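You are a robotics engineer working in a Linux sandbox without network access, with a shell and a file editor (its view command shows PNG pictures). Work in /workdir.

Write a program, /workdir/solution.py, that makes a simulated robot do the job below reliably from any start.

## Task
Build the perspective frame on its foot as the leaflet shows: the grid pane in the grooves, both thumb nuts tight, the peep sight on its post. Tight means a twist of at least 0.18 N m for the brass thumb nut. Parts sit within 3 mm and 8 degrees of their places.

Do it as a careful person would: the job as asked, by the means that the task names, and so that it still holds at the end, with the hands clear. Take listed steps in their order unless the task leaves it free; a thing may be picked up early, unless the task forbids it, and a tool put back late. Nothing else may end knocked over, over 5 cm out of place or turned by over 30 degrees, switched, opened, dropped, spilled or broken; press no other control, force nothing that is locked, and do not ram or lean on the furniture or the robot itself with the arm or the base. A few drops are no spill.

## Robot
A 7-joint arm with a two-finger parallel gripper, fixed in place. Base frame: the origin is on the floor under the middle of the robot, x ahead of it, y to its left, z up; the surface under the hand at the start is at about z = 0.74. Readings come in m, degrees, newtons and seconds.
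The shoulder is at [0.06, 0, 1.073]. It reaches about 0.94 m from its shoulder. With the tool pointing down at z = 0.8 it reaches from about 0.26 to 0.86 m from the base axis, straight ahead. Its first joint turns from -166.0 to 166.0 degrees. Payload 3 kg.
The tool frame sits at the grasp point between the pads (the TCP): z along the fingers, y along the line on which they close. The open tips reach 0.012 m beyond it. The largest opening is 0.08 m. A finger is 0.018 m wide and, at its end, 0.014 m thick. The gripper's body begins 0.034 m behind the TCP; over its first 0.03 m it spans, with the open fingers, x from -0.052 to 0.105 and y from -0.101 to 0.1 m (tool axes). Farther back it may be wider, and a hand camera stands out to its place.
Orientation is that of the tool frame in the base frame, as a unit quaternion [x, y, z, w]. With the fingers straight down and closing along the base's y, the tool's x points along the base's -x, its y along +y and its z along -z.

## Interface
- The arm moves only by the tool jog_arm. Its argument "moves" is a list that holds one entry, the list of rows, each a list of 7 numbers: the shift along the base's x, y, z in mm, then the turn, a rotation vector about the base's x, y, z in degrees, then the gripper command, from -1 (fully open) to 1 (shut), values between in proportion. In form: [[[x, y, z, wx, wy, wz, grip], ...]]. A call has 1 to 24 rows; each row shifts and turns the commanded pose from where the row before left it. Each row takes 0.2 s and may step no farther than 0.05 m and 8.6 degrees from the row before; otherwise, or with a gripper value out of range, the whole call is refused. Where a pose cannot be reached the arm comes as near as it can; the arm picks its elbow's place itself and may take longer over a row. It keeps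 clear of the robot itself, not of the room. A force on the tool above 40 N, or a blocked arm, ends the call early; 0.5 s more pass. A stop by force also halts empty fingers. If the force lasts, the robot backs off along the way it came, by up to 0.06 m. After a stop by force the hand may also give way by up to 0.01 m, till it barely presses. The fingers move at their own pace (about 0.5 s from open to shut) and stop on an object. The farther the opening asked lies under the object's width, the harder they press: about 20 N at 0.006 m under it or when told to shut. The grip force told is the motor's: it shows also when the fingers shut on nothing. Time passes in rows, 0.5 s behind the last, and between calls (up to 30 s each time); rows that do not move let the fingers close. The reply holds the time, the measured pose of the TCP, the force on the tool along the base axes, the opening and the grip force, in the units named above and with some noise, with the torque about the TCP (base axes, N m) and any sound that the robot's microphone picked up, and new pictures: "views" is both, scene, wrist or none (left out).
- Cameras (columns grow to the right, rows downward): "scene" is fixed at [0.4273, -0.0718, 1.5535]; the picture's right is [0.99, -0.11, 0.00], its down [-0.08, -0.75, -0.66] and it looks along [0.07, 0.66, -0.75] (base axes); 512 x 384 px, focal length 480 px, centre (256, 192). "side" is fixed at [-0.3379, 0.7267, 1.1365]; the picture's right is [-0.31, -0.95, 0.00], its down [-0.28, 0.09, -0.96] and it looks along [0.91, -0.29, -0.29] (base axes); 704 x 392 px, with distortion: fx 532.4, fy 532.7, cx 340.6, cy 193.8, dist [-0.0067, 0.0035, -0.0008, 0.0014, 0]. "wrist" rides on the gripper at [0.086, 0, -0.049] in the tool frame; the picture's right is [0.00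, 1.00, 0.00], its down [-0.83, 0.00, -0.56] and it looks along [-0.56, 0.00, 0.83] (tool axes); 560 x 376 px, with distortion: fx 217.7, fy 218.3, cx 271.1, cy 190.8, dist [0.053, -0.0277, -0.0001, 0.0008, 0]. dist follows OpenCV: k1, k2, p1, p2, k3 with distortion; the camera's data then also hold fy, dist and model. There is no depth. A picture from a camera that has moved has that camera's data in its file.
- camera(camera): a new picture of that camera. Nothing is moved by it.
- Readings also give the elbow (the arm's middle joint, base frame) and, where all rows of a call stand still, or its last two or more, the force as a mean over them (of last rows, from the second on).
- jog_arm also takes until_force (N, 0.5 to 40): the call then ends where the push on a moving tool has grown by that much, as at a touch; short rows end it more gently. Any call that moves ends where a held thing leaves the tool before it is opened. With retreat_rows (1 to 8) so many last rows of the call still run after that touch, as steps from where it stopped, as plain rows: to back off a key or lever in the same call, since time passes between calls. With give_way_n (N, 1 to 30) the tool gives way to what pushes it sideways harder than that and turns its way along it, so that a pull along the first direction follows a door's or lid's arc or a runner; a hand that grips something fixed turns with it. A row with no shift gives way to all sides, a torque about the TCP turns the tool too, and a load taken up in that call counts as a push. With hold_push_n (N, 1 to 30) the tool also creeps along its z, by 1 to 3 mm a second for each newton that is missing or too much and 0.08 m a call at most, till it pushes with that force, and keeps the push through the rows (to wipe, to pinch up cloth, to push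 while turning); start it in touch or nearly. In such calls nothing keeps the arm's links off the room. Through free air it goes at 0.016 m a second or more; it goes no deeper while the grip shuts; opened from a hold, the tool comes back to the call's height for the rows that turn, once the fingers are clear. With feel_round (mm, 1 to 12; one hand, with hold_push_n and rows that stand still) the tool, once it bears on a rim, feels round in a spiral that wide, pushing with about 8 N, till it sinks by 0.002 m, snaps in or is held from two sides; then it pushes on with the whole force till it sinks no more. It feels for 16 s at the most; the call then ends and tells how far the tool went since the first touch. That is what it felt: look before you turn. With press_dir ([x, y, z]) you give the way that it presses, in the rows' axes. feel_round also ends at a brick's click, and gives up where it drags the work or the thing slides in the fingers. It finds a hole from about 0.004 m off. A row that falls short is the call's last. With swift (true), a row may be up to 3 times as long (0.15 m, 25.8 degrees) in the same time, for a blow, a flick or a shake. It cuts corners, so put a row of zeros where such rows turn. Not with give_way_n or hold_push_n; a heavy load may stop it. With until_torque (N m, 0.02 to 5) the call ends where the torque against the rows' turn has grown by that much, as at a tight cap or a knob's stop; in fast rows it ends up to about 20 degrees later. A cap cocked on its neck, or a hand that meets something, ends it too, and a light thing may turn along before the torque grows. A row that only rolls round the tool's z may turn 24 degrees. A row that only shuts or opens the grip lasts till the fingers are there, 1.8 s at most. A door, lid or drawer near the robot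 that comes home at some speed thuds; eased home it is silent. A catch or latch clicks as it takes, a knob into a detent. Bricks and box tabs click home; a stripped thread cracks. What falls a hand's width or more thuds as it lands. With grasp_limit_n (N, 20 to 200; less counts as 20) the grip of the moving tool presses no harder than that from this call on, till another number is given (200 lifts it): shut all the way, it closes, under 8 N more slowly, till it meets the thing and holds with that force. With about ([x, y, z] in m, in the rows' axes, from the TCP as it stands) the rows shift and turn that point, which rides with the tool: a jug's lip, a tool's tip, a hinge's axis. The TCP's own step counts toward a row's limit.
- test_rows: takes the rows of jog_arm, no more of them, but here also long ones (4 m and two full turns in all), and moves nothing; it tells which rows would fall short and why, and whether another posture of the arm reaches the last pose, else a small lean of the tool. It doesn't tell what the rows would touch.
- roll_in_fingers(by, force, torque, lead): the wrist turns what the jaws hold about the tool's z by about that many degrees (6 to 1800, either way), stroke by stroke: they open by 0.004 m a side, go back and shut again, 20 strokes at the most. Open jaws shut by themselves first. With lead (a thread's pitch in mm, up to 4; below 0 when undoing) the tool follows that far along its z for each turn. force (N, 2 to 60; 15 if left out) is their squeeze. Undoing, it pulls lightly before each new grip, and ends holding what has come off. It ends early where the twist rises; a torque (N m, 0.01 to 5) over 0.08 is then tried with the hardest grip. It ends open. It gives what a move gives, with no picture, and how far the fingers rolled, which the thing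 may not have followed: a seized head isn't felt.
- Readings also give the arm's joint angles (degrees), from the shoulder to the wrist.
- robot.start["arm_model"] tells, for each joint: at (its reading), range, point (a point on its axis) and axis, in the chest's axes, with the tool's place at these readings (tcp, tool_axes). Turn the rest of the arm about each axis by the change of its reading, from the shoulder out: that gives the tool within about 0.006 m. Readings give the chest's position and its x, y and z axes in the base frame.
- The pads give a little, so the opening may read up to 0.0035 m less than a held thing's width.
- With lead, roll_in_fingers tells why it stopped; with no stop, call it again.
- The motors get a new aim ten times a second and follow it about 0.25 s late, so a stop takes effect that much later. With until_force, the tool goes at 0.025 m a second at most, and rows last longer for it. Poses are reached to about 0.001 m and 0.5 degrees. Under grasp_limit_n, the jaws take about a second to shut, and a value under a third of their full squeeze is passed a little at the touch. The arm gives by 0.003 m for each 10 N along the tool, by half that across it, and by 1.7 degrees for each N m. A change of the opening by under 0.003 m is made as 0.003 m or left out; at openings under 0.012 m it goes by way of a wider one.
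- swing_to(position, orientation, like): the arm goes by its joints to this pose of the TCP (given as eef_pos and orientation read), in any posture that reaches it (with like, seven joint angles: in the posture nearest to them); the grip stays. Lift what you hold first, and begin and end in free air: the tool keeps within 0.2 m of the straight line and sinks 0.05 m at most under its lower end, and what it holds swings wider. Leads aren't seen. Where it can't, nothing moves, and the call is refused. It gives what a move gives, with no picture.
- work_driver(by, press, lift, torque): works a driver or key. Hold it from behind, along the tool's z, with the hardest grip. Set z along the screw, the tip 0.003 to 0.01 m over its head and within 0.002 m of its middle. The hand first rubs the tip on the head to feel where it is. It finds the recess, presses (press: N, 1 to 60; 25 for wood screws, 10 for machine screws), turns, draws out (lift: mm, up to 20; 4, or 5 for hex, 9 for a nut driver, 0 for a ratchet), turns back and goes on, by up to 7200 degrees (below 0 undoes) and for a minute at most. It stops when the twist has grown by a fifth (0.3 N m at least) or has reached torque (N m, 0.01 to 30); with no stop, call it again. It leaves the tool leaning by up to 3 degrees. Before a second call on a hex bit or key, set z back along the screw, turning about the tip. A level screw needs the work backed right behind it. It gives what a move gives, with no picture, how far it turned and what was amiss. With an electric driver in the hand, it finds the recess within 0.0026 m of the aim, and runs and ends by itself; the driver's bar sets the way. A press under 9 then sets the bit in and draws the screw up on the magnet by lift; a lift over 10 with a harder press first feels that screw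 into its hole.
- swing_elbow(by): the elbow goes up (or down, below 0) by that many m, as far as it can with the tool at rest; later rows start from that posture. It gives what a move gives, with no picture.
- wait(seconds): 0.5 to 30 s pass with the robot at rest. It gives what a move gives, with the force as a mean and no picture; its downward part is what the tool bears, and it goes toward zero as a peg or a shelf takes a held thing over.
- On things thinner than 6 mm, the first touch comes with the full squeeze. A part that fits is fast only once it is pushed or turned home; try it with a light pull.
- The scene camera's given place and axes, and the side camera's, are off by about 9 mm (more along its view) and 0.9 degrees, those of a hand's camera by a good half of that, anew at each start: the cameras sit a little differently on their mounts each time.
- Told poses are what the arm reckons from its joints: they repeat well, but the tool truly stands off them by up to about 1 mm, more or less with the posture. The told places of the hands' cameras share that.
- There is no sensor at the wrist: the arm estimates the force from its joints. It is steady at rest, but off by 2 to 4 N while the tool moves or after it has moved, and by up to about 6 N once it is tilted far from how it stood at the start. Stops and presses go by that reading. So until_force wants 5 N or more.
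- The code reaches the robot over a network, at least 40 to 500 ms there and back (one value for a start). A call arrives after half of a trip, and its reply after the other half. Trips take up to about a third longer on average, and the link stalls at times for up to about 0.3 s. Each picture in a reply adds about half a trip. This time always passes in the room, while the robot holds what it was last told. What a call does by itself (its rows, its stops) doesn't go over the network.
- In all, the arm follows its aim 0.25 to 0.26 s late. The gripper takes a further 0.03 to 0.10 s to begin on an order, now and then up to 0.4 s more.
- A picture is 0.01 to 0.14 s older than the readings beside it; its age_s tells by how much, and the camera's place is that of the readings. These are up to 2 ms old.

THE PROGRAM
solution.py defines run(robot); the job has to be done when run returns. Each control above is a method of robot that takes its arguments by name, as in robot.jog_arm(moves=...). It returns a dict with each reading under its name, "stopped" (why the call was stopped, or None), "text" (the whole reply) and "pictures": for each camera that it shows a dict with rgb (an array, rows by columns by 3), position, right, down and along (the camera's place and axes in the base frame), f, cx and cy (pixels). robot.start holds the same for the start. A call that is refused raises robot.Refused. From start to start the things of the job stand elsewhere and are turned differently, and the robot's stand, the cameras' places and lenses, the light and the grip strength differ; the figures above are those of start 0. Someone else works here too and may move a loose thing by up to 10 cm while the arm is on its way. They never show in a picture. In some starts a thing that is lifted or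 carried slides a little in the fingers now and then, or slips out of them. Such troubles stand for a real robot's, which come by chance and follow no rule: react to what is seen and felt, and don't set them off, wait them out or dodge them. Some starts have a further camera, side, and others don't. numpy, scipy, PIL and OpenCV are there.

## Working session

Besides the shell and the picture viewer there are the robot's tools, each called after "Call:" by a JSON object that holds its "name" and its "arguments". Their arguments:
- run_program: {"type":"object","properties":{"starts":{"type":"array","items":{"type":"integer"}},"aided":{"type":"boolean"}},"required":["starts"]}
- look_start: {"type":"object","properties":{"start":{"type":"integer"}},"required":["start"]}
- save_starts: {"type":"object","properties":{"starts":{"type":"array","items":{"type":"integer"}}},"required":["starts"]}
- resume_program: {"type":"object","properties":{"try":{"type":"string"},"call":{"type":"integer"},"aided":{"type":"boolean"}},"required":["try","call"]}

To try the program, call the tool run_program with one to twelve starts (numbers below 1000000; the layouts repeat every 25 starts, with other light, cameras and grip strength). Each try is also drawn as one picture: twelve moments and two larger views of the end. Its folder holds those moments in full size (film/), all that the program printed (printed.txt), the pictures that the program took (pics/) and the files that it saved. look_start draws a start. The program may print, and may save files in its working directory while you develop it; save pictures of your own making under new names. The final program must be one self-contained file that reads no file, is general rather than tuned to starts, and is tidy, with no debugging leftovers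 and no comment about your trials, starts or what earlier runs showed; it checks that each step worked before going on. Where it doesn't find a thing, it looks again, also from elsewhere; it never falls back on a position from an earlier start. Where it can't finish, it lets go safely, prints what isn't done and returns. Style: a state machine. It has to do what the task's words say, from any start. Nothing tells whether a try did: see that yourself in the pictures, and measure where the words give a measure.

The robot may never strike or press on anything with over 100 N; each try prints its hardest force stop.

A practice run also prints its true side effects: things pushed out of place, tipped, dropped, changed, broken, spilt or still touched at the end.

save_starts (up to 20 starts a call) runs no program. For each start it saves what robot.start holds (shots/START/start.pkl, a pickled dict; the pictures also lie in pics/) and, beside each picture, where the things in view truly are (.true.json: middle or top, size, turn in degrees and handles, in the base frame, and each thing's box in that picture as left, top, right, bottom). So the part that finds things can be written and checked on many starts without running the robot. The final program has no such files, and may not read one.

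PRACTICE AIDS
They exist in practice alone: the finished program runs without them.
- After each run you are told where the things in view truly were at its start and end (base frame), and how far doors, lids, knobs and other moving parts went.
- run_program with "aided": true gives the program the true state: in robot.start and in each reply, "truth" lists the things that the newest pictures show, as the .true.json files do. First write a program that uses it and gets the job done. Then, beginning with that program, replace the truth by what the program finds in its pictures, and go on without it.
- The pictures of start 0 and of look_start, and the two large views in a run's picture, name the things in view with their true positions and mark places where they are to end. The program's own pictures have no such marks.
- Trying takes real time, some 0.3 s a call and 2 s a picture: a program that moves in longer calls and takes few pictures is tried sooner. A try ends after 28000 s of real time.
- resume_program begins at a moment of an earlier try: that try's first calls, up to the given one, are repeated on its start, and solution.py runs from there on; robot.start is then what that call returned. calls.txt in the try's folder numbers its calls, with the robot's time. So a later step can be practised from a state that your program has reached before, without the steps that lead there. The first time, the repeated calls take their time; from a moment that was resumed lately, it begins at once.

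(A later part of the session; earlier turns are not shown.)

```bash
cd /workdir && cat src/d_arm.py && cat src/e_plan.py
```

```text
# --------------------------------------------------------------------------------------
# The arm: its joints, and the moves that it is asked to make
# --------------------------------------------------------------------------------------
UPPER_ARM = np.array([0.0825, 0.0, 0.316])
FOREARM = np.array([-0.0825, 0.0, 0.384])
WRIST_OFFSET = 0.088
HAND_LENGTH = 0.207
FULL_OPENING = 0.08


def about(axis, angles):
    """A stack of rotation matrices, one for each angle (radians)."""
    return Rotation.from_rotvec(np.asarray(angles)[:, None] * axis).as_matrix()


def roll_bend_roll(rotations):
    return np.c_[np.arctan2(rotations[:, 1, 2], rotations[:, 0, 2]),
                 np.arccos(np.clip(rotations[:, 2, 2], -1, 1)),
                 np.arctan2(rotations[:, 2, 1], -rotations[:, 2, 0])]


class Linkage:
    """Forward and inverse kinematics for stacks of poses. Joint angles are in degrees."""

    def __init__(self, start):
        model = start["arm_model"]
        self.shoulder = np.array(start["chest position"]) + model["point"][0]
        self.low, self.high = np.array(model["range"]).T

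    def forward(self, joints):
        """The tool poses, elbows and wrists at these joint angles."""
        q = np.radians(np.atleast_2d(joints)).T
        upper = about(Z, q[0]) @ about(Y, q[1]) @ about(Z, q[2])
        lower = upper @ about(Y, q[3])
        hand = lower @ about(Z, q[4]) @ about(Y, q[5])
        elbow = self.shoulder + upper @ UPPER_ARM
        wrist = elbow + lower @ FOREARM
        tools = np.tile(np.eye(4), (len(wrist), 1, 1))
        tools[:, :3, :3] = hand @ about(Z, q[6])
        tools[:, :3, 3] = wrist + hand @ [-WRIST_OFFSET, 0, HAND_LENGTH]
        return tools, elbow, wrist

    def solve(self, tools, swivel=0.0):
        """Joint angles with the elbow swung out by swivel, and how far the wrist is from the shoulder."""
        fingers = tools[:, :3, 2]
        hub = tools[:, :3, 3] - HAND_LENGTH * fingers - self.shoulder
        first, second = np.linalg.norm(UPPER_ARM), np.linalg.norm(FOREARM)
        kinks = math.atan2(UPPER_ARM[0], UPPER_ARM[2]), math.atan2(-FOREARM[0], FOREARM[2])
        along = hub
        for _ in range(6):
            outward = unit(along - np.sum(along * fingers, 1)[:, None] * fingers)
            wrist = hub - WRIST_OFFSET * outward
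            stretch = np.linalg.norm(wrist, axis=1)
            bend = np.arccos(np.clip((stretch ** 2 - first ** 2 - second ** 2) / (2 * first * second), -1, 1))
            lift = np.arccos(wrist[:, 2] / stretch) - kinks[0]
            lift -= np.arctan2(second * np.sin(bend), first + second * np.cos(bend))
            heading = np.arctan2(wrist[:, 1], wrist[:, 0])
            upper = about(unit(wrist), np.radians(swivel + 0 * bend)) @ about(Z, heading) @ about(Y, lift)
            lower = upper @ about(Y, bend + sum(kinks))
            along = lower[:, :, 2]
        base = roll_bend_roll(upper)
        backward = np.cos(base[:, 0] - heading) < 0
        base[backward] = base[backward] * [1, -1, 1] - np.pi * np.sign(base[backward]) * [1, 0, 1]
        joints = np.degrees(np.c_[base, bend + sum(kinks), roll_bend_roll(lower.transpose(0, 2, 1) @ tools[:, :3, :3])])
        middle = (self.low[6] + self.high[6]) / 2
        joints[:, 6] = (joints[:, 6] - middle + 180) % 360 + middle - 180
        settled = np.abs(np.sum(along * np.cross(outward, fingers), 1)) < 0.02
        return joints, np.where(settled, stretch, np.inf)

    def strain(self, joints, stretch):
        """How awkward these postures are: 0 is at ease, infinity is out of reach."""
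        room = np.minimum(joints - self.low, self.high - joints).min(1)
        strain = np.maximum(0, (stretch - 0.695) / 0.011) ** 2 + np.maximum(0, (18 - room) / 10) ** 2
        strain += np.maximum(0, (35 - joints[:, 5]) / 15) ** 2 + np.maximum(0, (np.abs(joints[:, 4]) - 100) / 40) ** 2
        return np.where((stretch < 0.7175) & (room > 3) & (joints[:, 5] > 14), strain, np.inf)

    def posture(self, tools):
        """The easiest posture for each tool pose, and its strain."""
        tools = np.reshape(tools, (-1, 4, 4))
        joints, stretch = self.solve(tools)
        strain = self.strain(joints, stretch)
        cramped = np.flatnonzero((strain > 1) & (stretch < 0.705))
        for swivel in (30, -30, 55, -55) if len(cramped) else ():
            other, reach = self.solve(tools[cramped], swivel)
            cost = self.strain(other, reach) + abs(swivel) / 25
            better = cost < strain[cramped]
            joints[cramped[better]], strain[cramped[better]] = other[better], cost[better]
        return joints, strain


class Arm:
    """Moves the tool. pose is where it stands, aim where it was last told to stand."""

    ROW_SHIFT = 0.045
    ROW_TURN = 8.3
    ROWS = 24

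    def __init__(self, robot):
        self.robot = robot
        self.linkage = Linkage(robot.start)
        self.squeeze = -1.0
        self.read(robot.start)

    def read(self, reply):
        self.reply = reply
        self.aim = self.pose = pose(reply["eef_pos"], Rotation.from_quat(reply["orientation"]).as_matrix())
        self.joints = np.array(reply["joint angles"], float)
        self.force = np.array(reply["ft_force"], float)
        self.torque = np.array(reply["ft_torque"], float)
        self.opening = reply["opening"]
        self.stopped = reply["stopped"] or ""
        DEBUG.reply(self)  # DEBUG
        return not self.stopped

    def follow(self, way, **options):
        """Runs through these poses, as a rule one to a row. True if nothing stopped it."""
        way = [aim for start, end in zip([self.aim, *way], way) for aim in between(start, end, self.ROW_SHIFT)]
        for first in range(0, len(way), self.ROWS):
            rows, aims = [], [self.aim]
            for goal in way[first:first + self.ROWS]:
                last = aims[-1]
                row = np.r_[(goal - last)[:3, 3] / MM, np.degrees(rotation_vector(goal @ inverse(last)))].round(1)
                rows.append([*row.tolist(), self.squeeze])
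                aims.append(pose(last[:3, 3] + row[:3] * MM, cv2.Rodrigues(np.radians(row[3:]))[0] @ last[:3, :3]))
            arrived = self.read(self.robot.jog_arm(moves=[rows], **options))
            if "on the row's line" in self.stopped:
                passed = [aim for start, end in zip(aims, aims[1:]) for aim in between(start, end, 0.2 * MM)]
                self.aim = min(passed, key=lambda aim: np.linalg.norm((aim - self.pose)[:3, 3]))
            elif arrived:
                self.aim = pose((self.pose if "hold_push_n" in options else aims[-1])[:3, 3], aims[-1][:3, :3])
            if not arrived:
                return False
        return True

    def move(self, goal, pace=ROW_SHIFT, **options):
        return self.follow(between(self.aim, goal, pace), **options)

    def rest(self, rows=1, **options):
        return self.follow([self.aim] * rows, **options)

    def grip(self, opening):
        self.squeeze = float(np.clip(1 - 2 * opening / FULL_OPENING, -1, 1))
        self.rest()

    def swing(self, goal, joints):
        try:
            arrived = self.read(self.robot.swing_to(position=goal[:3, 3].tolist(), like=joints.tolist(),
                                                    orientation=Rotation.from_matrix(goal[:3, :3]).as_quat().tolist()))
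        except self.robot.Refused as refusal:
            DEBUG.say('  REFUSED', refusal)  # DEBUG
            steps = math.ceil(np.abs(joints - self.joints).max() / 3) + 2
            return self.follow([*self.linkage.forward(np.linspace(self.joints, joints, steps))[0][1:-1], goal])
        if arrived:
            self.aim = goal
        return arrived


def between(start, goal, pace):
    """Poses on the straight way to the goal, no further apart than pace or than a row may turn."""
    way, twist = (goal - start)[:3, 3], rotation_vector(goal @ inverse(start))
    count = max(1, math.ceil(max(np.linalg.norm(way) / pace, math.degrees(np.linalg.norm(twist)) / Arm.ROW_TURN) - 1e-6))
    parts = np.arange(1, count + 1)[:, None] / count
    return stack(start[:3, 3] + parts * way, parts * twist) @ pose(rotation=start[:3, :3])


# --------------------------------------------------------------------------------------
# Planning: which grasp, where to set a part down for a better one, and which way to go
# --------------------------------------------------------------------------------------
HOVER = 15 * MM
APPROACH = 45 * MM
SAG = 25 * MM
SLACKS = (2.2 * MM, 1.2 * MM, 0.3 * MM)
STROKE = 100
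DETOUR = 45
PALM_POINTS = PALM.skin(7 * MM)
FINGER_TIPS = np.array(list(itertools.product((9, -9), (3.5, -3.5, 17.5, -17.5), (12,)))) * MM
PARKING = [(x, y) for x in (-70, 0, 70) for y in (-25, -62)] + [(x, y) for x in (-200, 200) for y in (-100, -30)]
PARKING += [(x, -230) for x in (-150, 0, 150)] + [(-85, -80), (0, -82), (85, -80)]
STANDING = [(0, -128), (0, -142), (0, -35), (0, -190), (0, -230), (120, -230), (-120, -230)]


@functools.lru_cache(maxsize=None)
def finger_points(opening):
    return finger_shape(opening).skin(2.5 * MM)


class Grasps:
    """Ways to hold a kind of part: tool poses in its axes, jaw widths, and how poor a hold each gives.

    Grasps that differ only by one of the part's twins have the same family, a number among the founders.
    """

    def __init__(self, kind):
        poses, widths = [], []
        asides = (0, 4, -4, 8, -8) if kind.shape.radius < 30 * MM else (0,)
        for axis, width, points in kind.grips:
            pointing = Y if abs(axis[2]) > 0.5 else -Z
            for closing, pitch in itertools.product((axis, -axis), np.arange(0, 360, 7.5)):
                axes = np.c_[np.cross(closing, pointing), closing, pointing] @ turn(Y, pitch)[:3, :3]
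                for point, aside, back in itertools.product(points, asides, (0, 3, 6, 9, 12, 14.5, 17)):
                    poses.append(pose((point + axes @ [aside, 0, -back]) * MM, axes))
                    widths.append(width * MM)
        poses, widths = np.array(poses), np.array(widths)

        def met(outline, beyond):
            points = np.stack(np.meshgrid(*outline), -1).reshape(-1, 3) * MM
            reach = (widths[:, None, None] / 2 + beyond * MM) * Y
            return np.array([kind.shape.holds(carry(poses, points + side * reach)).sum(1) for side in (1, -1)])

        area = 4 * met((np.arange(-8, 9, 2), 0, np.arange(-7, 12, 2)), -0.8).min(0)
        fitting = (area >= 20) & ~met((np.linspace(-10, 10, 7), 0, np.linspace(-8, 13, 7)), 1).any(0)
        middle = carry(inverse(poses), kind.shape.middle[None])[:, 0]
        costs = 2 * (1 - area / area.max()) + 150 / np.maximum(area, 1) + np.linalg.norm(middle, axis=1) / 0.05
        if kind is RAIL:
            ends = carry(inverse(poses @ CAMERA_MOUNT), kind.shape.middle + np.outer([108, -108], X) * MM)
            in_view = (np.abs(ends[..., 1]) < 0.78 * ends[..., 2]) & (np.linalg.norm(ends, axis=2) < 0.11)
            costs += 4 * ~in_view.any(1)
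        self.founders = poses[fitting]
        poses = np.vstack([twin @ self.founders for twin in kind.twins])
        distinct = np.unique(np.round(poses.reshape(-1, 16) + 1e-7, 4), axis=0, return_index=True)[1]
        self.poses, self.family = poses[distinct], distinct % len(self.founders)
        self.widths, self.costs = widths[fitting][self.family], costs[fitting][self.family]


grasps_of = functools.lru_cache(maxsize=None)(Grasps)


def withdrawal(tool):
    """The way, as near to straight up as may be, by which open fingers leave a part without touching it."""
    return unit(Z - tool[2, 1] * tool[:3, 1])


class Planner:
    """Plans the way of one part to its seat, or of the empty hand, among the other things as they stand now."""

    def __init__(self, linkage, bench, part=None, seat=None):
        self.linkage, self.bench, self.seat = linkage, bench, seat
        self.kind = part and part.kind
        self.relief = Relief(bench.board, bench.things(part))
        self.slack = SLACKS[0]

    def effort(self, tools, lift):
        """How hard it is to bring the tool down to these poses from lift above; infinite if it can't be done."""
        efforts = np.full(len(tools), np.inf)
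        able = np.flatnonzero(slant(tools) < 72)
        able = able[self.relief.gaps(carry(tools[able], PALM.hull)).min(1, initial=1) > 4 * MM]
        if len(able):
            raised = tools[able]
            raised[:, 2, 3] += np.broadcast_to(lift, len(tools))[able]
            (low, low_strain), (high, high_strain) = self.linkage.posture(tools[able]), self.linkage.posture(raised)
            smooth = np.abs(low[:, 6] - high[:, 6]) < 100
            efforts[able] = np.where(smooth, low_strain + high_strain + (slant(raised) / 22) ** 2, np.inf)
        return efforts

    def hand_clear(self, tools, opening):
        return (self.relief.gaps(carry(tools, finger_points(opening)), 1).min() > self.slack
                and self.relief.gaps(carry(tools, PALM_POINTS), 5).min() > 2 * MM + self.slack)

    def open_to(self, tool, place, width, spares=(18, 12, 7)):
        """The opening with which the hand can come to, or leave, the part at this place; None if there is none."""
        way = np.array([pose(withdrawal(tool) * back * MM) @ tool for back in (0, 8, 18, 30, 45)])
        skin = None
        for spare in spares:
            opening = round(width + spare * MM, 3)
            if self.hand_clear(way[::2], opening):
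                if skin is None:
                    skin = carry(inverse(way) @ place, self.kind.skin).reshape(-1, 3)
                    skin = skin[(skin[:, 2] < 15 * MM) & (np.abs(skin[:, 1]) < 0.11)]
                    if PALM.holds(skin, 2 * MM).any():
                        return None
                if not finger_shape(opening).holds(skin, 1.5 * MM).any():
                    return opening
        return None

    def within_reach(self, tool):
        """The pose, drawn towards the shoulder as far as it takes to reach it, and its posture; None if it can't be."""
        inward = unit((self.linkage.shoulder - tool[:3, 3]) * [1, 1, 0])
        tools = np.array([pose(inward * way * MM) @ tool for way in range(0, 151, 10)])
        joints, strain = self.linkage.posture(tools)
        index = np.argmin(strain + np.arange(len(tools)) / 2)
        return (tools[index], joints[index]) if np.isfinite(strain[index]) else None

    def free(self, tools, cloud, berth):
        return self.relief.gaps(carry(tools, cloud), berth).min() > berth * MM / 2

    def route(self, start, joints, goal, load):
        """A way to the goal: straight up, a swing of the joints, straight down. load: points that ride along.

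        Returns the poses before and after the swing and the posture after it, or None.
        """
        cloud = np.vstack([PALM_POINTS[::2], finger_points(FULL_OPENING)[::9], finger_points(0.02)[::9], load])
        goal_joints, strain = self.linkage.posture(goal)
        if not np.isfinite(strain[0]):
            return None
        rises = (0, 0.03, 0.07, 0.12, 0.18, 0.25)
        ends = [[(end, posture) if rise == 0 else self.within_reach(shift(z=rise) @ end) for rise in rises]
                for end, posture in ((start, joints), (goal, goal_joints[0]))]
        for first, last in sorted(itertools.product(range(len(rises)), repeat=2), key=sum):
            if not ends[0][first] or not ends[1][last]:
                continue
            (top, top_joints), (over, over_joints) = ends[0][first], ends[1][last]
            if max(abs(top_joints[6] - joints[6]), abs(over_joints[6] - goal_joints[0, 6])) > 100:
                continue
            swing = self.linkage.forward(np.linspace(top_joints, over_joints, 25))[0]
            legs = [np.linspace(low, high, 12)[2:] for low, high in ((start, top), (goal, over))]
            sagging = self.relief.gaps(carry(swing, load), 16).min(initial=SAG) < SAG
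            if not sagging and self.free(swing, cloud, 16) and all(self.free(leg, cloud, 2) for leg in legs):
                return top, over, over_joints
        return None

    def viewpoints(self, point, count, seen_from=()):
        """Tool poses from which the camera has a clear view of the point, from sides as different as may be."""
        tools = np.array([pose(point) @ turn(Z, heading) @ turn(Y, pitch) @ POINTING_DOWN @ shift(z=-distance * MM)
                          for heading in range(0, 360, 20) for pitch in (15, -5, -22) for distance in (100, 150)])
        eyes = (tools @ CAMERA_MOUNT)[:, :3, 3]
        rays = point + np.linspace(0.15, 1, 30)[:, None, None] * (eyes - point)
        costs = self.effort(tools, 0) + np.linalg.norm(eyes - point, axis=1) / 0.05 + 8 * (self.relief.gaps(rays, 5).min(0) < 0)
        costs[self.relief.gaps(carry(tools, np.vstack([PALM_POINTS[::2], finger_points(FULL_OPENING)[::9]])), 16).min(1) < HOVER] = np.inf
        directions, used, chosen = unit(eyes - point), [unit(eye - point) for eye in seen_from], []
        for _ in range(count):
            total = costs + sum(12 * ramp(directions @ direction, 0.5, 1) for direction in used)
            if np.isfinite(total.min()):
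                chosen.append(tools[total.argmin()])
                used.append(directions[total.argmin()])
        return chosen

    def lift(self, place):
        """How far the part has to rise from this place to be free of its holder."""
        return HOVER - min(0, self.relief.gaps(carry(place, self.kind.skin), 3).min())

    def seatings(self, holds):
        """For each hold: the effort of seating the part, by twin and lean, and the tool poses down in the seat."""
        seat = self.seat
        options = list(itertools.product(self.kind.twins, (0, 1.5, 3, 4.5, 6, 7.5) if seat.guide else (0,)))
        efforts, tools = [], []
        for twin, lean in options:
            tools.append(self.bench.foot @ seat.course(0, lean) @ twin @ holds)
            effort = self.screwing(tools[-1]) if self.kind is NUT else np.full(len(holds), 2.5 * lean)
            able = np.isfinite(effort)
            effort[able] += self.effort(tools[-1][able], seat.depth + HOVER)
            bottom = carry(inverse(twin @ holds), np.zeros((1, 3)))[:, 0]
            view = np.abs(np.sum(unit(bottom - CAMERA_MOUNT[:3, 3]) * tools[-1][:, 2, :3], 1))
            efforts.append(effort + 4 * ramp(view, 0.93, 0.99) * (self.kind in (STILE, POST)))
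        return options, np.array(efforts), np.array(tools)

    def screwing(self, tools):
        """What it adds that a nut can be turned from these poses: about the tool's axis if that is within reach."""
        axis = self.bench.foot @ self.seat.place
        centred_on_rod = np.linalg.norm((tools - axis)[:, :2, 3], axis=1) < 1.5 * MM
        if self.effort(axis @ POINTING_DOWN @ np.array([np.eye(4), HALF_TURN]), 0.03).min() < 6:
            return np.where(centred_on_rod & (slant(tools) < 4), 0, np.inf)
        efforts = np.where(slant(tools) < 33, 0, np.inf)
        efforts[efforts == 0] = self.effort(axis @ turn(Z, -STROKE) @ inverse(axis) @ tools[efforts == 0], 0)
        return efforts

    def seating(self, hold, width, joints=None):
        """The easiest way, from these joint angles, to seat a part held like this: (twin, lean, opening), or None."""
        options, efforts, tools = self.seatings(hold[None])
        if joints is not None:
            efforts[:, 0] += np.abs(self.linkage.posture(tools[:, 0])[0][:, 6] - joints[6]) / 120
        for index in np.argsort(efforts[:, 0])[:np.isfinite(efforts).sum()]:
            opening = self.open_to(tools[index, 0], tools[index, 0] @ inverse(hold), width, (10, 7, 15))
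            if opening:
                return (*options[index], opening)
        return None

    def seating_efforts(self):
        """The least effort of seating the part with each of its grasps, not counting close shaves."""
        grasps = grasps_of(self.kind)
        return self.seatings(grasps.founders)[1].min(0)[grasps.family]

    def pickings(self, place, further, rolls=(4, 8, 13)):
        """Ways to pick the part up at this place, easiest first: (effort, grasp number, tool pose, opening).

        further is what each grasp will cost afterwards. The jaws may stand askew to the part by the rolls.
        """
        grasps = grasps_of(self.kind)
        useful = np.flatnonzero(np.isfinite(further))
        rolls = [0, *rolls, *np.negative(rolls)]
        tools = np.vstack([place @ grasps.poses[useful] @ turn(X, roll) for roll in rolls])
        efforts = np.ravel([(grasps.costs + further)[useful] + abs(roll) for roll in rolls])
        closed = np.tile(grasps.widths[useful], len(rolls))[:, None, None] / 2 * np.sign(FINGER_TIPS) * Y
        efforts[self.relief.gaps(carry(tools, FINGER_TIPS + closed)).min(1) < self.slack] = np.inf
        able = np.isfinite(efforts)
        efforts[able] += self.effort(tools[able], max(APPROACH, self.lift(place)))
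        order = (index for index in np.argsort(efforts)[:np.isfinite(efforts).sum()] if further[useful[index % len(useful)]] < np.inf)
        for index in itertools.islice(order, 900):
            number = useful[index % len(useful)]
            opening = self.open_to(tools[index], place, grasps.widths[number])
            if opening:
                yield efforts[index], number, tools[index], opening

    def direct_picking(self, place):
        """The easiest picking from which the part can go straight to its seat, or None."""
        grasps, efforts = grasps_of(self.kind), self.seating_efforts
        for picking in self.pickings(place, efforts):
            number = picking[1]
            if self.seating(grasps.poses[number], grasps.widths[number]):
                return picking
            efforts[grasps.family == grasps.family[number]] = np.inf
        return None

    def parking_places(self):
        """Steady poses of the part on free, level patches."""
        places = np.array([self.bench.board @ spot(x, y, 0, heading) @ rest @ pose(-self.kind.shape.middle)
                           for x, y in PARKING for heading in range(0, 360, 30) for rest in self.kind.rests])
        places = self.relief.settle(places, self.kind.skin)
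        points = carry(places, self.kind.skin)
        floor = points[..., 2].min(1, keepdims=True)
        level = np.abs(points[..., 2] - self.relief.gaps(points, 10) - floor).max(1) < 1 * MM
        level &= np.mean(np.abs(points[..., 2] - self.relief.gaps(points) - floor) < 1 * MM, 1) > 0.9
        beside_mortise = np.linalg.norm(carry(inverse(self.bench.foot), points)[..., :2] - [0, MORTISE_Y * MM], axis=2).min(1)
        return places[level & ((beside_mortise > 15 * MM) | (self.kind in (SILL, RAIL)))]

    def detour(self, places):
        """What it costs to go on from places that are not the last stop: more, the further from upright they are."""
        upright = np.max([(places @ twin)[..., 2, 2] for twin in self.kind.twins], 0)
        return DETOUR * (2 - upright)

    def promise(self):
        """Roughly what it costs to take the part to its seat from each parking place."""
        grasps, places = grasps_of(self.kind), self.parking_places
        costs = self.seating_efforts + grasps.costs
        best = np.argsort(costs)[:np.isfinite(costs).sum()]
        best = best[::1 + len(best) // 150]
        tools = (places[:, None] @ grasps.poses[best]).reshape(-1, 4, 4)
        efforts = self.effort(tools, HOVER)
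        efforts[self.relief.gaps(carry(tools, finger_shape(0.04).hull)).min(1) < 1 * MM] = np.inf
        direct = (efforts.reshape(len(places), -1) + costs[best]).min(1, initial=np.inf)
        return np.where(direct < DETOUR, direct, self.detour(places))

    def parkings(self, hold, width):
        """Ways to set down a part that is held like this, easiest first: (effort, place number, tool pose, opening).

        A part that will topple onto its place may be let go leaning, and then a little above it.
        """
        places, hull = self.parking_places, self.kind.shape.hull
        if self.kind is NUT:
            hold = turn(Z, -math.degrees(math.atan2(hold[1, 1], hold[0, 1]))) @ hold
        axes = places[:, :3, 0] if self.kind in (SILL, RAIL) else unit(places[:, :3, :3] @ hold[:3, 1] * [1, 1, 0])
        centres = stack(carry(places, self.kind.shape.middle[None])[:, 0], 0 * axes)
        tips = np.arange(-80, 81, 5)[:, None]
        poses = np.array([centres @ stack(0 * axes, axes * np.radians(tip)) @ inverse(centres) @ places for tip in tips])
        halves = np.split(np.diff(-carry(poses, hull)[..., 2].min(-1), axis=0) * np.sign(tips[1:] - 1), 2)
        limits = [5 * np.cumprod(half > 0, 0).sum(0) + 0.1 for half in (halves[0][::-1], halves[1])]
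        squat, share = np.minimum(*limits) > 40, np.abs(tips) / np.where(tips < 0, *limits)
        tip, number = np.nonzero(share < np.where(squat, 0.82, 0.3))
        tools = self.relief.settle(poses[tip, number], hull) @ hold
        drops = np.max([np.zeros(len(tools)), 7 * MM - self.relief.gaps(carry(tools, PALM.hull), 5).min(1),
                        2.5 * MM - self.relief.gaps(carry(tools, finger_shape(round(width + 7 * MM, 3)).hull), 2).min(1)], 0)
        tools[:, 2, 3] += drops
        efforts = np.where(drops <= np.where(squat[number], 25, 1) * MM, drops / MM, np.inf)
        efforts += self.promise[number] + 10 * share[tip, number] ** 2
        able = np.isfinite(efforts)
        efforts[able] += self.effort(tools[able], APPROACH)
        for index in np.argsort(efforts)[:min(60, np.isfinite(efforts).sum())]:
            opening = self.open_to(tools[index], tools[index] @ inverse(hold), width, (12, 7))
            if opening:
                yield efforts[index], number[index], tools[index], opening

    def parking(self, hold, width):
        """The easiest way to set the part down where it can be taken on from: (effort, place, tool pose, opening)."""
        for _ in range(8):
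            effort, number, tool, opening = next(self.parkings(hold, width), (None,) * 4)
            if effort is None:
                break
            place = self.parking_places[number]
            if self.promise[number] >= DETOUR or self.direct_picking(place):
                return effort, place, tool, opening
            self.promise[number] = self.detour(place)
        return None

    def standing(self, hold):
        """The easiest place to stand the pane on its edge while the hand goes from this hold to the middle, or None."""
        places = np.array([self.bench.board @ spot(x, y, 0, heading) for x, y in STANDING for heading in (0, 180)])
        places = self.relief.settle(places, PANE.skin)
        edge = carry(places, np.outer(np.linspace(-100, 100, 50), X) * MM)
        level = np.maximum(np.abs(self.relief.gaps(edge, 8)), np.abs(self.relief.gaps(edge))).max(1) < 1 * MM
        efforts = self.effort(places @ hold, APPROACH) + self.effort(places @ PANE_HOLD, APPROACH)
        for index in np.argsort(efforts + np.linspace(0, 3, len(places)))[:np.isfinite(efforts).sum()]:
            if level[index] and self.hand_clear(between(places[index] @ hold, places[index] @ PANE_HOLD, 0.02), 0.02):
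                return places[index]
        return None

    def indirect_picking(self, place, to_beat):
        """The easiest picking that leads on by way of a parking place, if it takes less effort than to_beat."""
        grasps, best = grasps_of(self.kind), None
        further = np.zeros(len(grasps.poses))
        for effort, number, tool, opening in itertools.islice(self.pickings(place, further, (4, 8, 13, 20, 28)), 30):
            if to_beat <= effort + 12:
                break
            parking = self.parking(grasps.poses[number], grasps.widths[number])
            if parking and effort + parking[0] + 8 < to_beat:
                to_beat = effort + parking[0] + 8
                best = to_beat, number, tool, opening
                DEBUG.via = parking  # DEBUG
            for twin in self.kind.twins:
                further[np.abs(grasps.poses - twin @ grasps.poses[number])[:, :3, :3].max((1, 2)) < 0.24] = np.inf
        return best

    def picking(self, place, may_park):
        """The easiest picking that leads to the seat, with as much room round the fingers as can be had."""
        for bound, self.slack in itertools.product((2 * DETOUR, np.inf), SLACKS):
            best = self.direct_picking(place)
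            if may_park:
                best = self.indirect_picking(place, best[0] if best else bound) or best
            if best:
                return best
        return None
```

```bash
cd /workdir && cat src/f_job.py
```

```text
# --------------------------------------------------------------------------------------
# The job, as a state machine. Each state does one thing, checks it, and names the next state
# --------------------------------------------------------------------------------------
SURVEY_VIEWS = [(-110, -70, 250, 10, 0), (-250, -110, 250, 90, 12), (-130, -40, 250, 175, 0), (0, -70, 240, 235, 18),
                (70, -40, 240, 180, 12), (280, -100, 240, 165, 0), (230, -120, 240, 90, 15), (0, -130, 240, 90, -18),
                (130, -90, 240, 10, 0)]
FOUND = 0.48
TIGHT = 0.25
TRIES = 6
ENTRY = 14 * MM
SEATED = 2 * MM
HOLD_DOUBT = np.r_[np.array([0.12, 0.3, 0.2]) * MM, np.radians([0.15, 0.4, 0.1])]
SLIDE = np.r_[np.array([2, 0, 2]) * MM, np.radians([0.5, 4, 0.2])]
SUPPORT = operator.attrgetter("support")


class Setback(Exception):
    """A step did not go as it should."""


class Part:
    def __init__(self, kind):
        self.kind = kind
        self.place = None
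        self.seat = None
        self.pictures = []


class Bench:
    """Where everything is believed to be. A part whose place is None is in the hand, or not found yet."""

    def __init__(self):
        self.board = self.foot = None
        self.parts = [Part(kind) for kind in (STILE, STILE, PANE, POST, SILL, RAIL, NUT, NUT, SIGHT)]

    def things(self, without=None):
        things = [(BOARD, self.board), (FOOT, self.foot), (ROOM, self.board)]
        return things + [(part.kind.shape, part.place) for part in self.parts if part is not without and part.place is not None]

    def move_foot(self, foot):
        for part in self.parts:
            if part.seat:
                part.place = foot @ inverse(self.foot) @ part.place
        self.foot = foot


class Job:
    def __init__(self, robot):
        self.robot = robot
        self.arm = Arm(robot)
        self.bench = Bench()
        self.seats = leaflet_steps()
        self.mount, self.pale = CAMERA_MOUNT, None
        self.seat = self.part = self.hold = self.grasp = self.width = self.doubt = None
        self.tries = collections.Counter()
        self.trouble, self.giving_up = "", False

    def run(self):
        state = self.survey
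        state = DEBUG.resume(self) or state  # DEBUG
        while state:
            DEBUG.state(self, state)  # DEBUG
            try:
                state = state()
            except (Setback, self.robot.Refused) as setback:
                DEBUG.say('SETBACK', setback)  # DEBUG
                self.tries[self.seat] += 1
                self.trouble = str(setback)
                state = self.recover if self.tries[self.seat] < TRIES else None if self.giving_up else self.give_up

    # ---- moving and looking ----
    def planner(self, part=None):
        return Planner(self.arm.linkage, self.bench, part)

    def check_hold(self):
        if self.hold is not None and self.arm.opening < self.width - max(2 * MM, min(5 * MM, self.width / 2)):
            self.hold = None
            raise Setback(f"the {self.part.kind.name} slipped out of the fingers")

    def expect(self, arrived):
        self.check_hold()
        if not arrived:
            raise Setback(f"the hand was stopped: {self.arm.stopped}")

    def travel(self, goal):
        """Takes the hand, and what it holds, to the goal over everything in the way."""
        arm = self.arm
        load = np.zeros((0, 3)) if self.hold is None else carry(inverse(self.hold), self.part.kind.skin)
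        way = offset(arm.pose, goal)
        if np.linalg.norm(way[:3]) > 12 * MM or np.linalg.norm(way[3:]) > 0.1:
            start = arm.aim
            route = self.planner().route(start, arm.joints, goal, load)
            if route is None:
                raise Setback("no free way")
            top, over, joints = route
            if top is not start:
                self.expect(arm.move(top))
            self.expect(arm.swing(over, joints))
            if over is goal:
                return
        self.expect(arm.move(goal))

    def look(self):
        self.arm.rest(views="wrist")
        self.check_hold()
        DEBUG.picture(self)  # DEBUG
        return Picture(self.arm.reply["pictures"]["wrist"], self.arm, self.mount)

    def look_from(self, tools):
        pictures = []
        for tool in tools:
            self.travel(tool)
            pictures.append(self.look())
        return pictures

    def look_at(self, part):
        return self.look_from(self.planner().viewpoints(carry(part.place, part.kind.shape.middle), 3))

    def overview(self):
        planner = self.planner()
        views = [planner.within_reach(self.bench.board @ spot(x, y, z, heading) @ turn(Y, pitch) @ POINTING_DOWN)
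                 for x, y, z, heading, pitch in SURVEY_VIEWS]
        return self.look_from([view[0] for view in views if view])

    def search(self, part, pictures):
        """Looks for the part in these pictures: where it was, in its holder, then anywhere."""
        bench, kind = self.bench, part.kind
        things = bench.things(part)
        guesses = [] if part.place is None else [part.place]
        taken = [other.place[:3, 3] for other in bench.parts if other is not part and other.place is not None]
        guesses += [bench.board @ holder for holder in HOLDERS.get(kind, ())
                    if all(np.linalg.norm((bench.board @ holder)[:3, 3] - other) > 0.02 for other in taken)]
        part.place, part.pictures = None, pictures
        for guess in guesses:
            fit = Fit(pictures, kind.shape, guess, spread(1.5, 1, 1.5, 3), things)
            DEBUG.say('  guess', kind.name, '%.2f' % fit.support, DEBUG.where(fit.place, kind))  # DEBUG
            if fit.support > 0.58:
                part.place = fit.place
                return True
        fit = kind.colour != "grid" and Search(pictures, kind, self.pale, things, bench.board).best()
        DEBUG.say('  search', kind.name, fit and ('%.2f' % fit.merit, DEBUG.where(fit.place, kind)))  # DEBUG
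        if fit and fit.merit > FOUND:
            part.place = fit.place
        return part.place is not None

    def measure_hold(self, picture):
        """Finds in the picture just how the part sits in the fingers: as it did, or slid to somewhere else."""
        shape, tool, things = self.part.kind.close_up, picture.tool, self.bench.things()
        guess = tool @ inverse(self.grasp)
        steady = Fit([picture], shape, guess, self.doubt, things, (3, 2, 1.5, 1.5), tool)
        slid = Fit([picture], shape, guess, self.doubt + SLIDE, things, (6, 4, 3, 2, 1.5, 1.5), tool)
        if slid.support < 0.55 or self.part.kind is PANE:
            slips = [shift(x * MM, 0, z * MM) @ turn(Y, pitch) for x, z in ((0, 0), (4, 0), (-4, 0), (0, 4), (0, 8))
                     for pitch in (0, 5, -5, 11, -11, 18, -18, 27, -27)]
            other = max((Fit([picture], shape, tool @ slip @ inverse(self.grasp), self.doubt + SLIDE, things,
                             (6, 4, 3, 2, 1.5, 1.5), tool) for slip in slips), key=SUPPORT)
            DEBUG.say('  other %.2f' % other.support, DEBUG.step(offset(tool, other.place @ self.grasp)))  # DEBUG
            if other.support > slid.support + 0.15:
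                slid = other
        apart = np.linalg.norm(carry(slid.place, shape.hull) - carry(steady.place, shape.hull), axis=1).max()
        DEBUG.say('  hold %.2f' % steady.support, DEBUG.step(offset(tool, steady.place @ self.grasp)), 'slid %.2f' % slid.support, DEBUG.step(offset(tool, slid.place @ self.grasp)), 'apart %.1f' % (apart * 1000))  # DEBUG
        if apart > (6 if self.part.kind is PANE else 1.2) * MM and slid.support > max(0.35, steady.support + 0.03):
            self.hold = self.grasp = inverse(slid.place) @ tool
            DEBUG.say('  SLID')  # DEBUG
        else:
            self.hold = inverse(steady.place) @ tool
        DEBUG.fit(picture, [(shape, tool @ inverse(self.hold))])  # DEBUG

    def measure_foot(self, picture):
        bench = self.bench
        screens = [thing for thing in bench.things() if thing[0] is not FOOT]
        if self.hold is not None:
            screens.append((self.part.kind.shape, picture.tool @ inverse(self.hold)))
        fit = Fit([picture], FOOT, bench.foot, spread(0.6, 0.3, 0.05, 0.1), screens, (3, 2, 1.5, 1.5), picture.tool)
        DEBUG.say('  foot %.2f %.0f' % (fit.support, fit.amount), DEBUG.step(offset(bench.foot @ self.seat.place, fit.place @ self.seat.place)))  # DEBUG
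        DEBUG.fit(picture, [(FOOT, fit.place)])  # DEBUG
        if fit.support > 0.5:
            bench.move_foot(fit.place)

    # ---- states ----
    def survey(self):
        arm, bench = self.arm, self.bench
        bench.board = bench.foot = find_board([Picture(self.robot.start["pictures"]["scene"])], arm.linkage.shoulder)
        pictures = self.overview()
        self.mount, bench.board, bench.foot, support = calibrate(pictures, find_board(pictures, arm.linkage.shoulder))
        DEBUG.B = bench.board  # DEBUG
        DEBUG.say('calibration %.2f' % support, DEBUG.step(offset(CAMERA_MOUNT, self.mount)))  # DEBUG
        self.pale = pale_wood(pictures, bench.foot)
        for part in bench.parts:
            self.search(part, pictures)
        return self.choose

    def choose(self):
        done = [part.seat for part in self.bench.parts]
        self.seat = next((seat for seat in self.seats if seat not in done), None)
        if self.seat is None:
            return self.finish
        loose = [part for part in self.bench.parts if part.kind is self.seat.kind and not part.seat]
        self.part = min(loose, key=lambda part: np.inf if part.place is None else np.linalg.norm(part.place[:3, 3] - self.arm.linkage.shoulder))
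        return self.find if self.part.place is None else self.pick

    def find(self):
        """Looks for the part from close by where it was, then from further off."""
        part = self.part
        self.arm.grip(FULL_OPENING)
        if part.place is not None:
            self.search(part, self.look_at(part))
        if part.place is None and not self.search(part, self.overview()):
            raise Setback(f"the {part.kind.name} is nowhere to be seen")
        if self.seat.holds(inverse(self.bench.foot) @ part.place):
            part.seat = self.seat
            return self.choose
        return self.pick

    def pick(self):
        arm, part, planner = self.arm, self.part, self.planner(self.part)
        picking = planner.picking(part.place, self.seat)
        if picking is None:
            raise Setback(f"no way to grasp the {part.kind.name}")
        effort, number, tool, opening = picking
        grasp, width = inverse(part.place) @ tool, grasps_of(part.kind).widths[number]
        DEBUG.say('  picking %.1f' % effort, DEBUG.where(tool), 'grasp', grasp[:3, 3] * 1000, width, opening)  # DEBUG
        back = pose(withdrawal(tool) * APPROACH)
        self.travel(back @ tool)
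        arm.grip(opening)
        picture = self.look()
        things = self.bench.things(part)
        flat = angle_between(part.kind.levelled(part.place)[:3, 2], part.place[:3, 2]) < 1.5
        if flat:
            part.place = part.kind.levelled(part.place)
        fit = Fit([picture] + part.pictures, part.kind.shape, part.place, spread(1, 0.5, 0.02 if flat else 1, 2), things, (3, 2, 1.5, 1.5))
        close = Fit([picture], part.kind.close_up, fit.place, spread(0.7, 0.3, 0.02 if flat else 0.5, 1), things, (5, 4, 3, 2, 1.5, 1.5))
        DEBUG.say('  refit %.2f %.2f' % (fit.support, close.support), DEBUG.step(offset(part.place, fit.place)), DEBUG.step(offset(fit.place, close.place)))  # DEBUG
        DEBUG.fit(picture, [(part.kind.shape, close.place)])  # DEBUG
        if close.support < 0.35 and len(part.pictures) != 3:
            return self.find
        part.place = close.place if close.support > 0.5 else fit.place
        tool = part.place @ grasp
        self.expect(arm.move(pose(withdrawal(tool) * 25 * MM) @ tool))
        self.expect(arm.move(tool, until_force=10))
        arm.grip(0)
        DEBUG.say('  opening', arm.opening * 1000)  # DEBUG
        if not -4 * MM < arm.opening - width < 4 * MM or arm.opening < 1.5 * MM:
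            arm.grip(opening)
            self.expect(arm.move(back @ arm.pose))
            raise Setback(f"the fingers missed the {part.kind.name}")
        miss = offset(tool, arm.pose) * [1, 0, 1, 0, 1, 0]
        self.hold = self.grasp = nudge(grasps_of(part.kind).poses[number], miss)
        self.width = arm.opening
        self.doubt = HOLD_DOUBT + [0, 0, 0, abs(offset(grasps_of(part.kind).poses[number], grasp)[3]), 0, 0]
        lift = max(APPROACH, planner.lift(part.place))
        self.origin, part.place = part.place, None
        self.expect(arm.move(shift(z=lift) @ arm.aim, until_force=20))
        if part.kind is PANE:
            return self.regrip
        self.measure_hold(self.look())
        return self.carry

    def regrip(self):
        """Stands the pane on its edge and slides the loosened fingers to its middle, where the camera looks down one end."""
        arm = self.arm
        self.hold = min((twin @ self.hold for twin in PANE.twins), key=lambda hold: np.abs(hold - PANE_HOLD).sum())
        place = self.planner(self.part).standing(self.hold)
        if place is None:
            raise Setback("no place to stand the grid pane")
        DEBUG.say('  standing', DEBUG.where(place), DEBUG.where(place @ self.hold))  # DEBUG
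        self.travel(shift(z=30 * MM) @ place @ self.hold)
        self.expect(arm.move(shift(z=10 * MM) @ place @ self.hold))
        arm.move(shift(z=-4 * MM) @ place @ self.hold, 2 * MM, until_force=6)
        self.check_hold()
        arm.grip(13 * MM)
        self.expect(arm.move(place @ PANE_HOLD, 12 * MM))
        arm.grip(0)
        self.hold = nudge(PANE_HOLD, offset(place @ PANE_HOLD, arm.pose) * [1, 0, 1, 0, 1, 0])
        self.width, self.doubt = PANE_SIZE[1] * MM, HOLD_DOUBT * [1, 1, 1, 1, 0.1, 1]
        picture = self.look()
        along = pane_shift(picture, picture.tool @ inverse(self.hold))
        DEBUG.say('  along %.2f' % (along * 1000))  # DEBUG
        self.hold = self.grasp = shift(x=-along) @ self.hold
        DEBUG.fit(picture, [(PANE.shape, picture.tool @ inverse(self.hold))])  # DEBUG
        self.expect(arm.move(shift(z=30 * MM) @ arm.aim))
        if abs(along) > 4 * MM:
            return self.regrip
        return self.carry

    def carry(self):
        """Takes the held part to just over its seat, or to a parking place if it can't be seated like this."""
        planner = self.planner(self.part)
        seating = planner.seating(self.seat, self.hold, self.width, 0)
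        if seating is None:
            return self.park
        _, self.twin, self.lean, self.release = seating
        DEBUG.say('  seating', seating[0], self.lean, self.release)  # DEBUG
        self.travel(self.aim(self.seat.depth + HOVER))
        return self.slot if self.part.kind is PANE else self.insert

    def aim(self, height, aside=(0, 0)):
        return self.bench.foot @ shift(*aside) @ self.seat.course(height, self.lean) @ self.twin @ self.hold

    def height(self):
        return (self.arm.pose - self.aim(0))[2, 3]

    def park(self):
        arm, part = self.arm, self.part
        parking = self.planner(part).parking(self.seat, self.hold, self.width)
        if parking is None:
            raise Setback(f"no place to set the {part.kind.name} down")
        _, place, tool, opening = parking
        DEBUG.say('  parking', DEBUG.where(tool), DEBUG.where(place, part.kind))  # DEBUG
        self.travel(shift(z=30 * MM) @ tool)
        self.expect(arm.move(shift(z=8 * MM) @ tool))
        arm.move(tool, until_force=6)
        self.let_go(opening)
        part.place = place
        return self.find

    def let_go(self, opening):
        self.hold = None
        self.arm.grip(opening)
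        self.expect(self.arm.move(pose(withdrawal(self.arm.pose) * APPROACH) @ self.arm.aim))

    def line_up(self):
        picture = self.look()
        self.measure_hold(picture)
        self.measure_foot(picture)

    def lower(self):
        """Lowers the part along its course until it meets something, slowly where it may."""
        seat, top = self.seat, self.height()
        slow = seat.depth - ENTRY
        heights = np.r_[np.arange(top, slow, -2 * MM), np.arange(min(top, slow), 6 * MM, -5 * MM),
                        np.arange(min(top, slow, 6 * MM), -4 * MM, -2 * MM)][1:]
        for stretch, force in ((heights[heights >= slow], 5), (heights[heights < slow], 8)):
            if not self.arm.follow([self.aim(height) for height in stretch], until_force=force):
                break
        self.check_hold()
        DEBUG.err(self, 'lowered')  # DEBUG

    def wiggle(self):
        """Works the part to and fro over the spot that it is aimed at, bearing on it lightly."""
        top = self.height()
        way = [self.aim(top - (0.8 + 0.1 * row) * MM, 1.7 * MM * math.sin(row * np.pi / 2) * turn(Z, 23 * row)[:2, 0])
               for row in range(23)]
        self.expect(self.arm.follow(way))
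        DEBUG.err(self, 'wiggled')  # DEBUG

    def feel(self):
        self.arm.rest(3, hold_push_n=self.seat.press, feel_round=2, press_dir=[0, 0, -1])
        DEBUG.err(self, 'felt')  # DEBUG

    def insert(self):
        arm, seat = self.arm, self.seat
        self.line_up()
        self.expect(arm.move(self.aim(seat.depth + 5 * MM)))
        DEBUG.err(self, 'over')  # DEBUG
        self.lower()
        if seat.kind is NUT:
            return self.tighten
        fruitless = 0
        while self.height() > SEATED:
            before = self.height()
            if fruitless == 2:
                self.expect(arm.move(shift(z=seat.depth + HOVER - before) @ arm.aim, until_force=15))
                raise Setback(f"{seat.name} does not go in")
            (self.wiggle, self.feel)[fruitless]()
            self.lower()
            fruitless = fruitless + 1 if self.height() > before - 4 * MM else 0
        self.line_up()
        DEBUG.err(self, 'seated')  # DEBUG
        self.let_go(self.release)
        return self.inspect

    def slot(self):
        """Feeds the pane into one groove and then the other, each corner shaking across its groove as it sinks."""
        arm, seat = self.arm, self.seat

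        def tipped(height, inward, raised, aside=0.0, askew=0.0):
            corner = spot(PANE_SIZE[0] / 2, 0, 0)
            tip = corner @ spot(-inward, aside, 0, askew) @ turn(Y, raised) @ inverse(corner)
            return self.aim(seat.depth + height * MM) @ inverse(self.hold) @ tip @ self.hold

        self.line_up()
        parts = np.linspace(0, 1, 24)
        shake = np.sin(parts * 8 * np.pi)
        self.expect(arm.move(tipped(4, 3, 2.5)))
        DEBUG.err(self, 'over')  # DEBUG
        self.expect(arm.follow([tipped(1.5 - 5.5 * part, 3, 2.5, 1.6 * side) for part, side in zip(parts, shake)]))
        DEBUG.err(self, 'first')  # DEBUG
        self.expect(arm.move(tipped(-4, -1.2, 2.5), 1.5 * MM))
        DEBUG.err(self, 'pushed')  # DEBUG
        self.expect(arm.follow([tipped(-4, -1.2, 2 - 2 * part, 0, 0.8 * side) for part, side in zip(parts, shake)]))
        DEBUG.err(self, 'second')  # DEBUG
        entered = self.grasp
        arm.move(self.aim(seat.depth - 14 * MM), 3 * MM, until_force=6)
        self.measure_hold(self.look())
        DEBUG.err(self, 'entered')  # DEBUG
        if self.grasp is entered and self.height() < seat.depth - 10 * MM:
            self.lower()
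        if self.height() > 8 * MM:
            self.expect(arm.move(shift(z=seat.depth + 2 * HOVER - self.height()) @ arm.aim))
            raise Setback("the grid pane does not go into its grooves")
        self.let_go(self.release)
        return self.inspect

    def tighten(self):
        arm = self.arm
        self.hold = None
        for _ in range(4):
            arm.read(self.robot.roll_in_fingers(by=1800, force=15, torque=TIGHT, lead=1))
            DEBUG.say('  rolled', [x for x in arm.reply["text"].split(chr(10)) if x.startswith(('fingers', 'strokes', 'stopped', 'sound'))], 'z %.1f' % ((arm.pose - self.bench.foot @ self.seat.place @ self.twin @ self.grasp)[2, 3] * 1000))  # DEBUG
            if "rose to the torque" in arm.reply["text"]:
                break
        self.let_go(self.release)
        return self.inspect

    def inspect(self):
        """Checks in a picture that the part is in its seat."""
        part, bench = self.part, self.bench
        picture = self.look()
        self.measure_foot(picture)
        place = bench.foot @ self.seat.place @ self.twin
        fit = Fit([picture], part.kind.close_up, place, spread(1, 1, 1, 2), bench.things())
        DEBUG.say('  inspect %.2f %.0f' % (fit.support, fit.amount), DEBUG.step(offset(place, fit.place)))  # DEBUG
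        DEBUG.fit(picture, [(part.kind.shape, fit.place)])  # DEBUG
        part.place = fit.place
        if fit.support < 0.45 or not self.seat.holds(inverse(bench.foot) @ fit.place):
            return self.find
        part.seat = self.seat
        return self.choose

    def recover(self):
        if self.hold is not None:
            return self.regrip if self.part.kind is PANE else self.carry
        self.arm.move(shift(z=30 * MM) @ self.arm.pose, until_force=10)
        return self.find

    def give_up(self):
        """Sets down what the hand holds, clears away and tells what is left undone."""
        self.giving_up = True
        done = [part.seat for part in self.bench.parts]
        print(f"Stopped because {self.trouble}. Not in place:", ", ".join(seat.name for seat in self.seats if seat not in done))
        if self.hold is not None:
            self.travel(shift(z=APPROACH) @ self.origin @ self.hold)
            self.arm.move(self.origin @ self.hold, until_force=6)
            self.let_go(self.width + 12 * MM)
        return self.finish

    def finish(self):
        self.arm.move(shift(z=80 * MM) @ self.arm.pose)
        return None


def run(robot):
    job = Job(robot)
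    try:  # DEBUG
        job.run()  # DEBUG
    finally:  # DEBUG
        DEBUG.save()  # DEBUG
```

```bash
cd /workdir && cat sh.sh res.sh mkresume.py build.sh ed.py; sed -n 1,60p rv.py; ls runs | tail -12; grep -h "  hold " runs/018*/debug.txt | awk '{print $2}' | sort -n | awk '{a[NR]=$1} END{for(i=1;i<=NR;i+=int(NR/20))printf "%s ",a[i]; print NR}'
```

```text
#!/bin/bash
# sh.sh RUN [from-pattern] : short log
sed -n "/${2:-== choose}/,\$p" /workdir/runs/$1/debug.txt | grep -v "^   \.\|truth" | cut -c1-${W:-170}
#!/bin/bash
# res.sh RUN CALL [STATE] [stop-expr] : build a resume program
cd /workdir; python mkresume.py $1 $2 $3
[ -n "$4" ] && echo "DEBUG.stop = lambda job, state: $4" >> solution.py
import pickle,sys,base64,glob,os
S=pickle.load(open(glob.glob('/workdir/runs/%s/snaps.pkl'%sys.argv[1])[0],'rb'))
if len(sys.argv)==2: print(list(S)); sys.exit()
k=[k for k in S if k[0]==int(sys.argv[2]) and (len(sys.argv)<4 or k[1]==sys.argv[3])][0]; print(k)
os.system('/workdir/build.sh')
open('/workdir/solution.py','a').write('\nDEBUG.snap = %r\n'%base64.b64encode(pickle.dumps(S[k])))
#!/bin/bash
cd /workdir
cat src/a_geometry.py dbg.py src/[b-z]_*.py > solution.py && python -c "import solution"
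def sub(f,a,b):
    f='/workdir/src/'+[x for x in __import__('os').listdir('/workdir/src') if x.startswith(f)][0]
    s=open(f).read(); assert s.count(a)==1,(f,s.count(a),a); open(f,'w').write(s.replace(a,b))
def cut(f,a,b,new=''):
    """replace from a up to (not including) b"""
    f='/workdir/src/'+[x for x in __import__('os').listdir('/workdir/src') if x.startswith(f)][0]
    s=open(f).read(); assert s.count(a)==1,(f,s.count(a),a); i=s.index(a); j=s.index(b,i+1); open(f,'w').write(s[:i]+new+s[j:])
from off import *
SH={k.name:k.shape for k in (SILL,RAIL,STILE,PANE,NUT,POST,SIGHT)}; SH['foot']=FOOT
KD={k.name:k for k in (SILL,RAIL,STILE,PANE,NUT,POST,SIGHT)}
def load(run): return pickle.load(open(glob.glob('/workdir/runs/%s/log.pkl'%run)[0],'rb'))
def lp(l): return pic(l['reply'],l['mount'])
def bycall(L,c): return next(l for l in L if l['call']==c)
if __name__=='__main__':
    L=load(sys.argv[1]); sc=float(os.environ.get('S',2)); ims=[]
    for c in sys.argv[2:]:
        raw=c.endswith('r'); l=bycall(L,int(c.rstrip('r')))
        ims.append(draw(lp(l),[] if raw else [(SH[n],T) for n,T in l['fits']],sc))
    sheet(ims,'v/a.png',cols=int(os.environ.get('C',1 if sc>=2 else 2)))
START=pickle.load(open('/workdir/shots/0/start.pkl','rb'))
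def bench_of(l):
    b=Bench(); b.board,b.foot=l['board'],l['foot']
    for p,(n,T,s) in zip(b.parts,l['parts']): p.place=T; p.seat=s or None
    return b
016_start18
016_start19
016_start6
017_start19
018_start50
018_start51
018_start53
018_start56
018_start57
018_start58
018_start61
018_start71
0.18 0.35 0.42 0.48 0.52 0.54 0.55 0.61 0.62 0.64 0.65 0.69 0.70 0.72 0.74 0.79 0.81 0.81 0.82 0.84 0.85 0.86 0.91 136
```

```bash
cd /workdir && grep -h "rolled" runs/018*/debug.txt | cut -c1-420 | sort | uniq -c | sort -rn | awk 'NR<=4 || NR%7==0' | head -9; grep -h "left the tool" runs/01[6-8]*/debug.txt | grep '^   \.' | cut -c1-220 | head -8; grep -h -o "\] [a-zA-Z].*" runs/018*/debug.txt | grep -v "^\] [FTq] \|^\] op\|slid\|apart\|^\] h \|yaw\|\] x" | sed 's/[0-9.]\+/N/g' | cut -c1-150 | sort | uniq -c | sort -rn | head -20
```

```text
      1   rolled ['fingers rolled: 900.0', 'strokes: 6'] z 1.0
      1   rolled ['fingers rolled: 900.0', 'strokes: 6'] z -2.8
      1   rolled ['fingers rolled: 890.0', 'strokes: 6'] z -1.0
      1   rolled ['fingers rolled: 69.0', 'strokes: 2', 'stopped: the twist at the wrist rose to the torque asked for'] z -0.2
      1   rolled ['fingers rolled: 163.0', 'strokes: 3', 'stopped: the twist at the wrist rose to the torque asked for'] z -1.3
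      1   rolled ['fingers rolled: 1070.0', 'strokes: 7'] z -0.3
      1    .220 t647 [-90.1  59.  189.7] F [-0.  -0.1  4.7] T [ 0.04 -0.26  0.06] op 41.3 0 q [ 60  54  -5  57   5  69 107]  ['fingers rolled: 1160.0', 'strokes: 7']
      1    .171 t497 [ 91.   58.3 186.5] F [ 0.3  2.3 -0.2] T [-0.37  0.01  0.14] op 40.6 0 q [ 28  51  15  64 -13  66 -35] the twist at the wrist rose to the torque asked for ['fingers rolled: 262.0', 'strokes: 4', 'stopped: the twist at the wrist rose to the torque asked for']
      1    .159 t406 [ 90.9  60.2 188.7] F [-0.1 -2.6 -0.2] T [0.29 0.09 0.2 ] op 41.3 0 q [ 51  49 -10  66   9  66 111]  ['fingers rolled: 1060.0', 'strokes: 7']
   .120 t255 [  5.5 -34.4 163.9] F [ 0.4  0.7 -0.9] T [-0.01  0.12  0.02] op 0.0 17 q [ 41  32   2  99   2  50 -94] the held thing left the tool; the commanded pose is now the measured one ['stopped: the held thing left 
   .43 t113 [-217.5  -89.1   68.7] F [ 0.6 -0.2 -0.8] T [ 0.33 -0.06  0.13] op 0.0 14 q [ 71  40   0 106 -15  21  36] stopped in row 1: the held thing left the tool; the commanded pose is now the measured one ['stopped i
   .193 t368 [-55.8   8.5 250.7] F [ 1.2 -1.3  1.5] T [ 0.37  0.07 -0.01] op 0.0 16 q [ 54  57   2  40   3 100  37] the held thing left the tool; the commanded pose is now the measured one ['stopped: the held thing left 
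   .106 t206 [   8.2 -127.8  140.5] F [ 0.2 -1.1 -0.4] T [0.16 0.19 0.09] op 0.0 19 q [ 55  21  -3 121   2  38 -84] stopped in row 1: the held thing left the tool; the commanded pose is now the measured one ['stopped in 
     10 ] z -N
      9 ] z N
```

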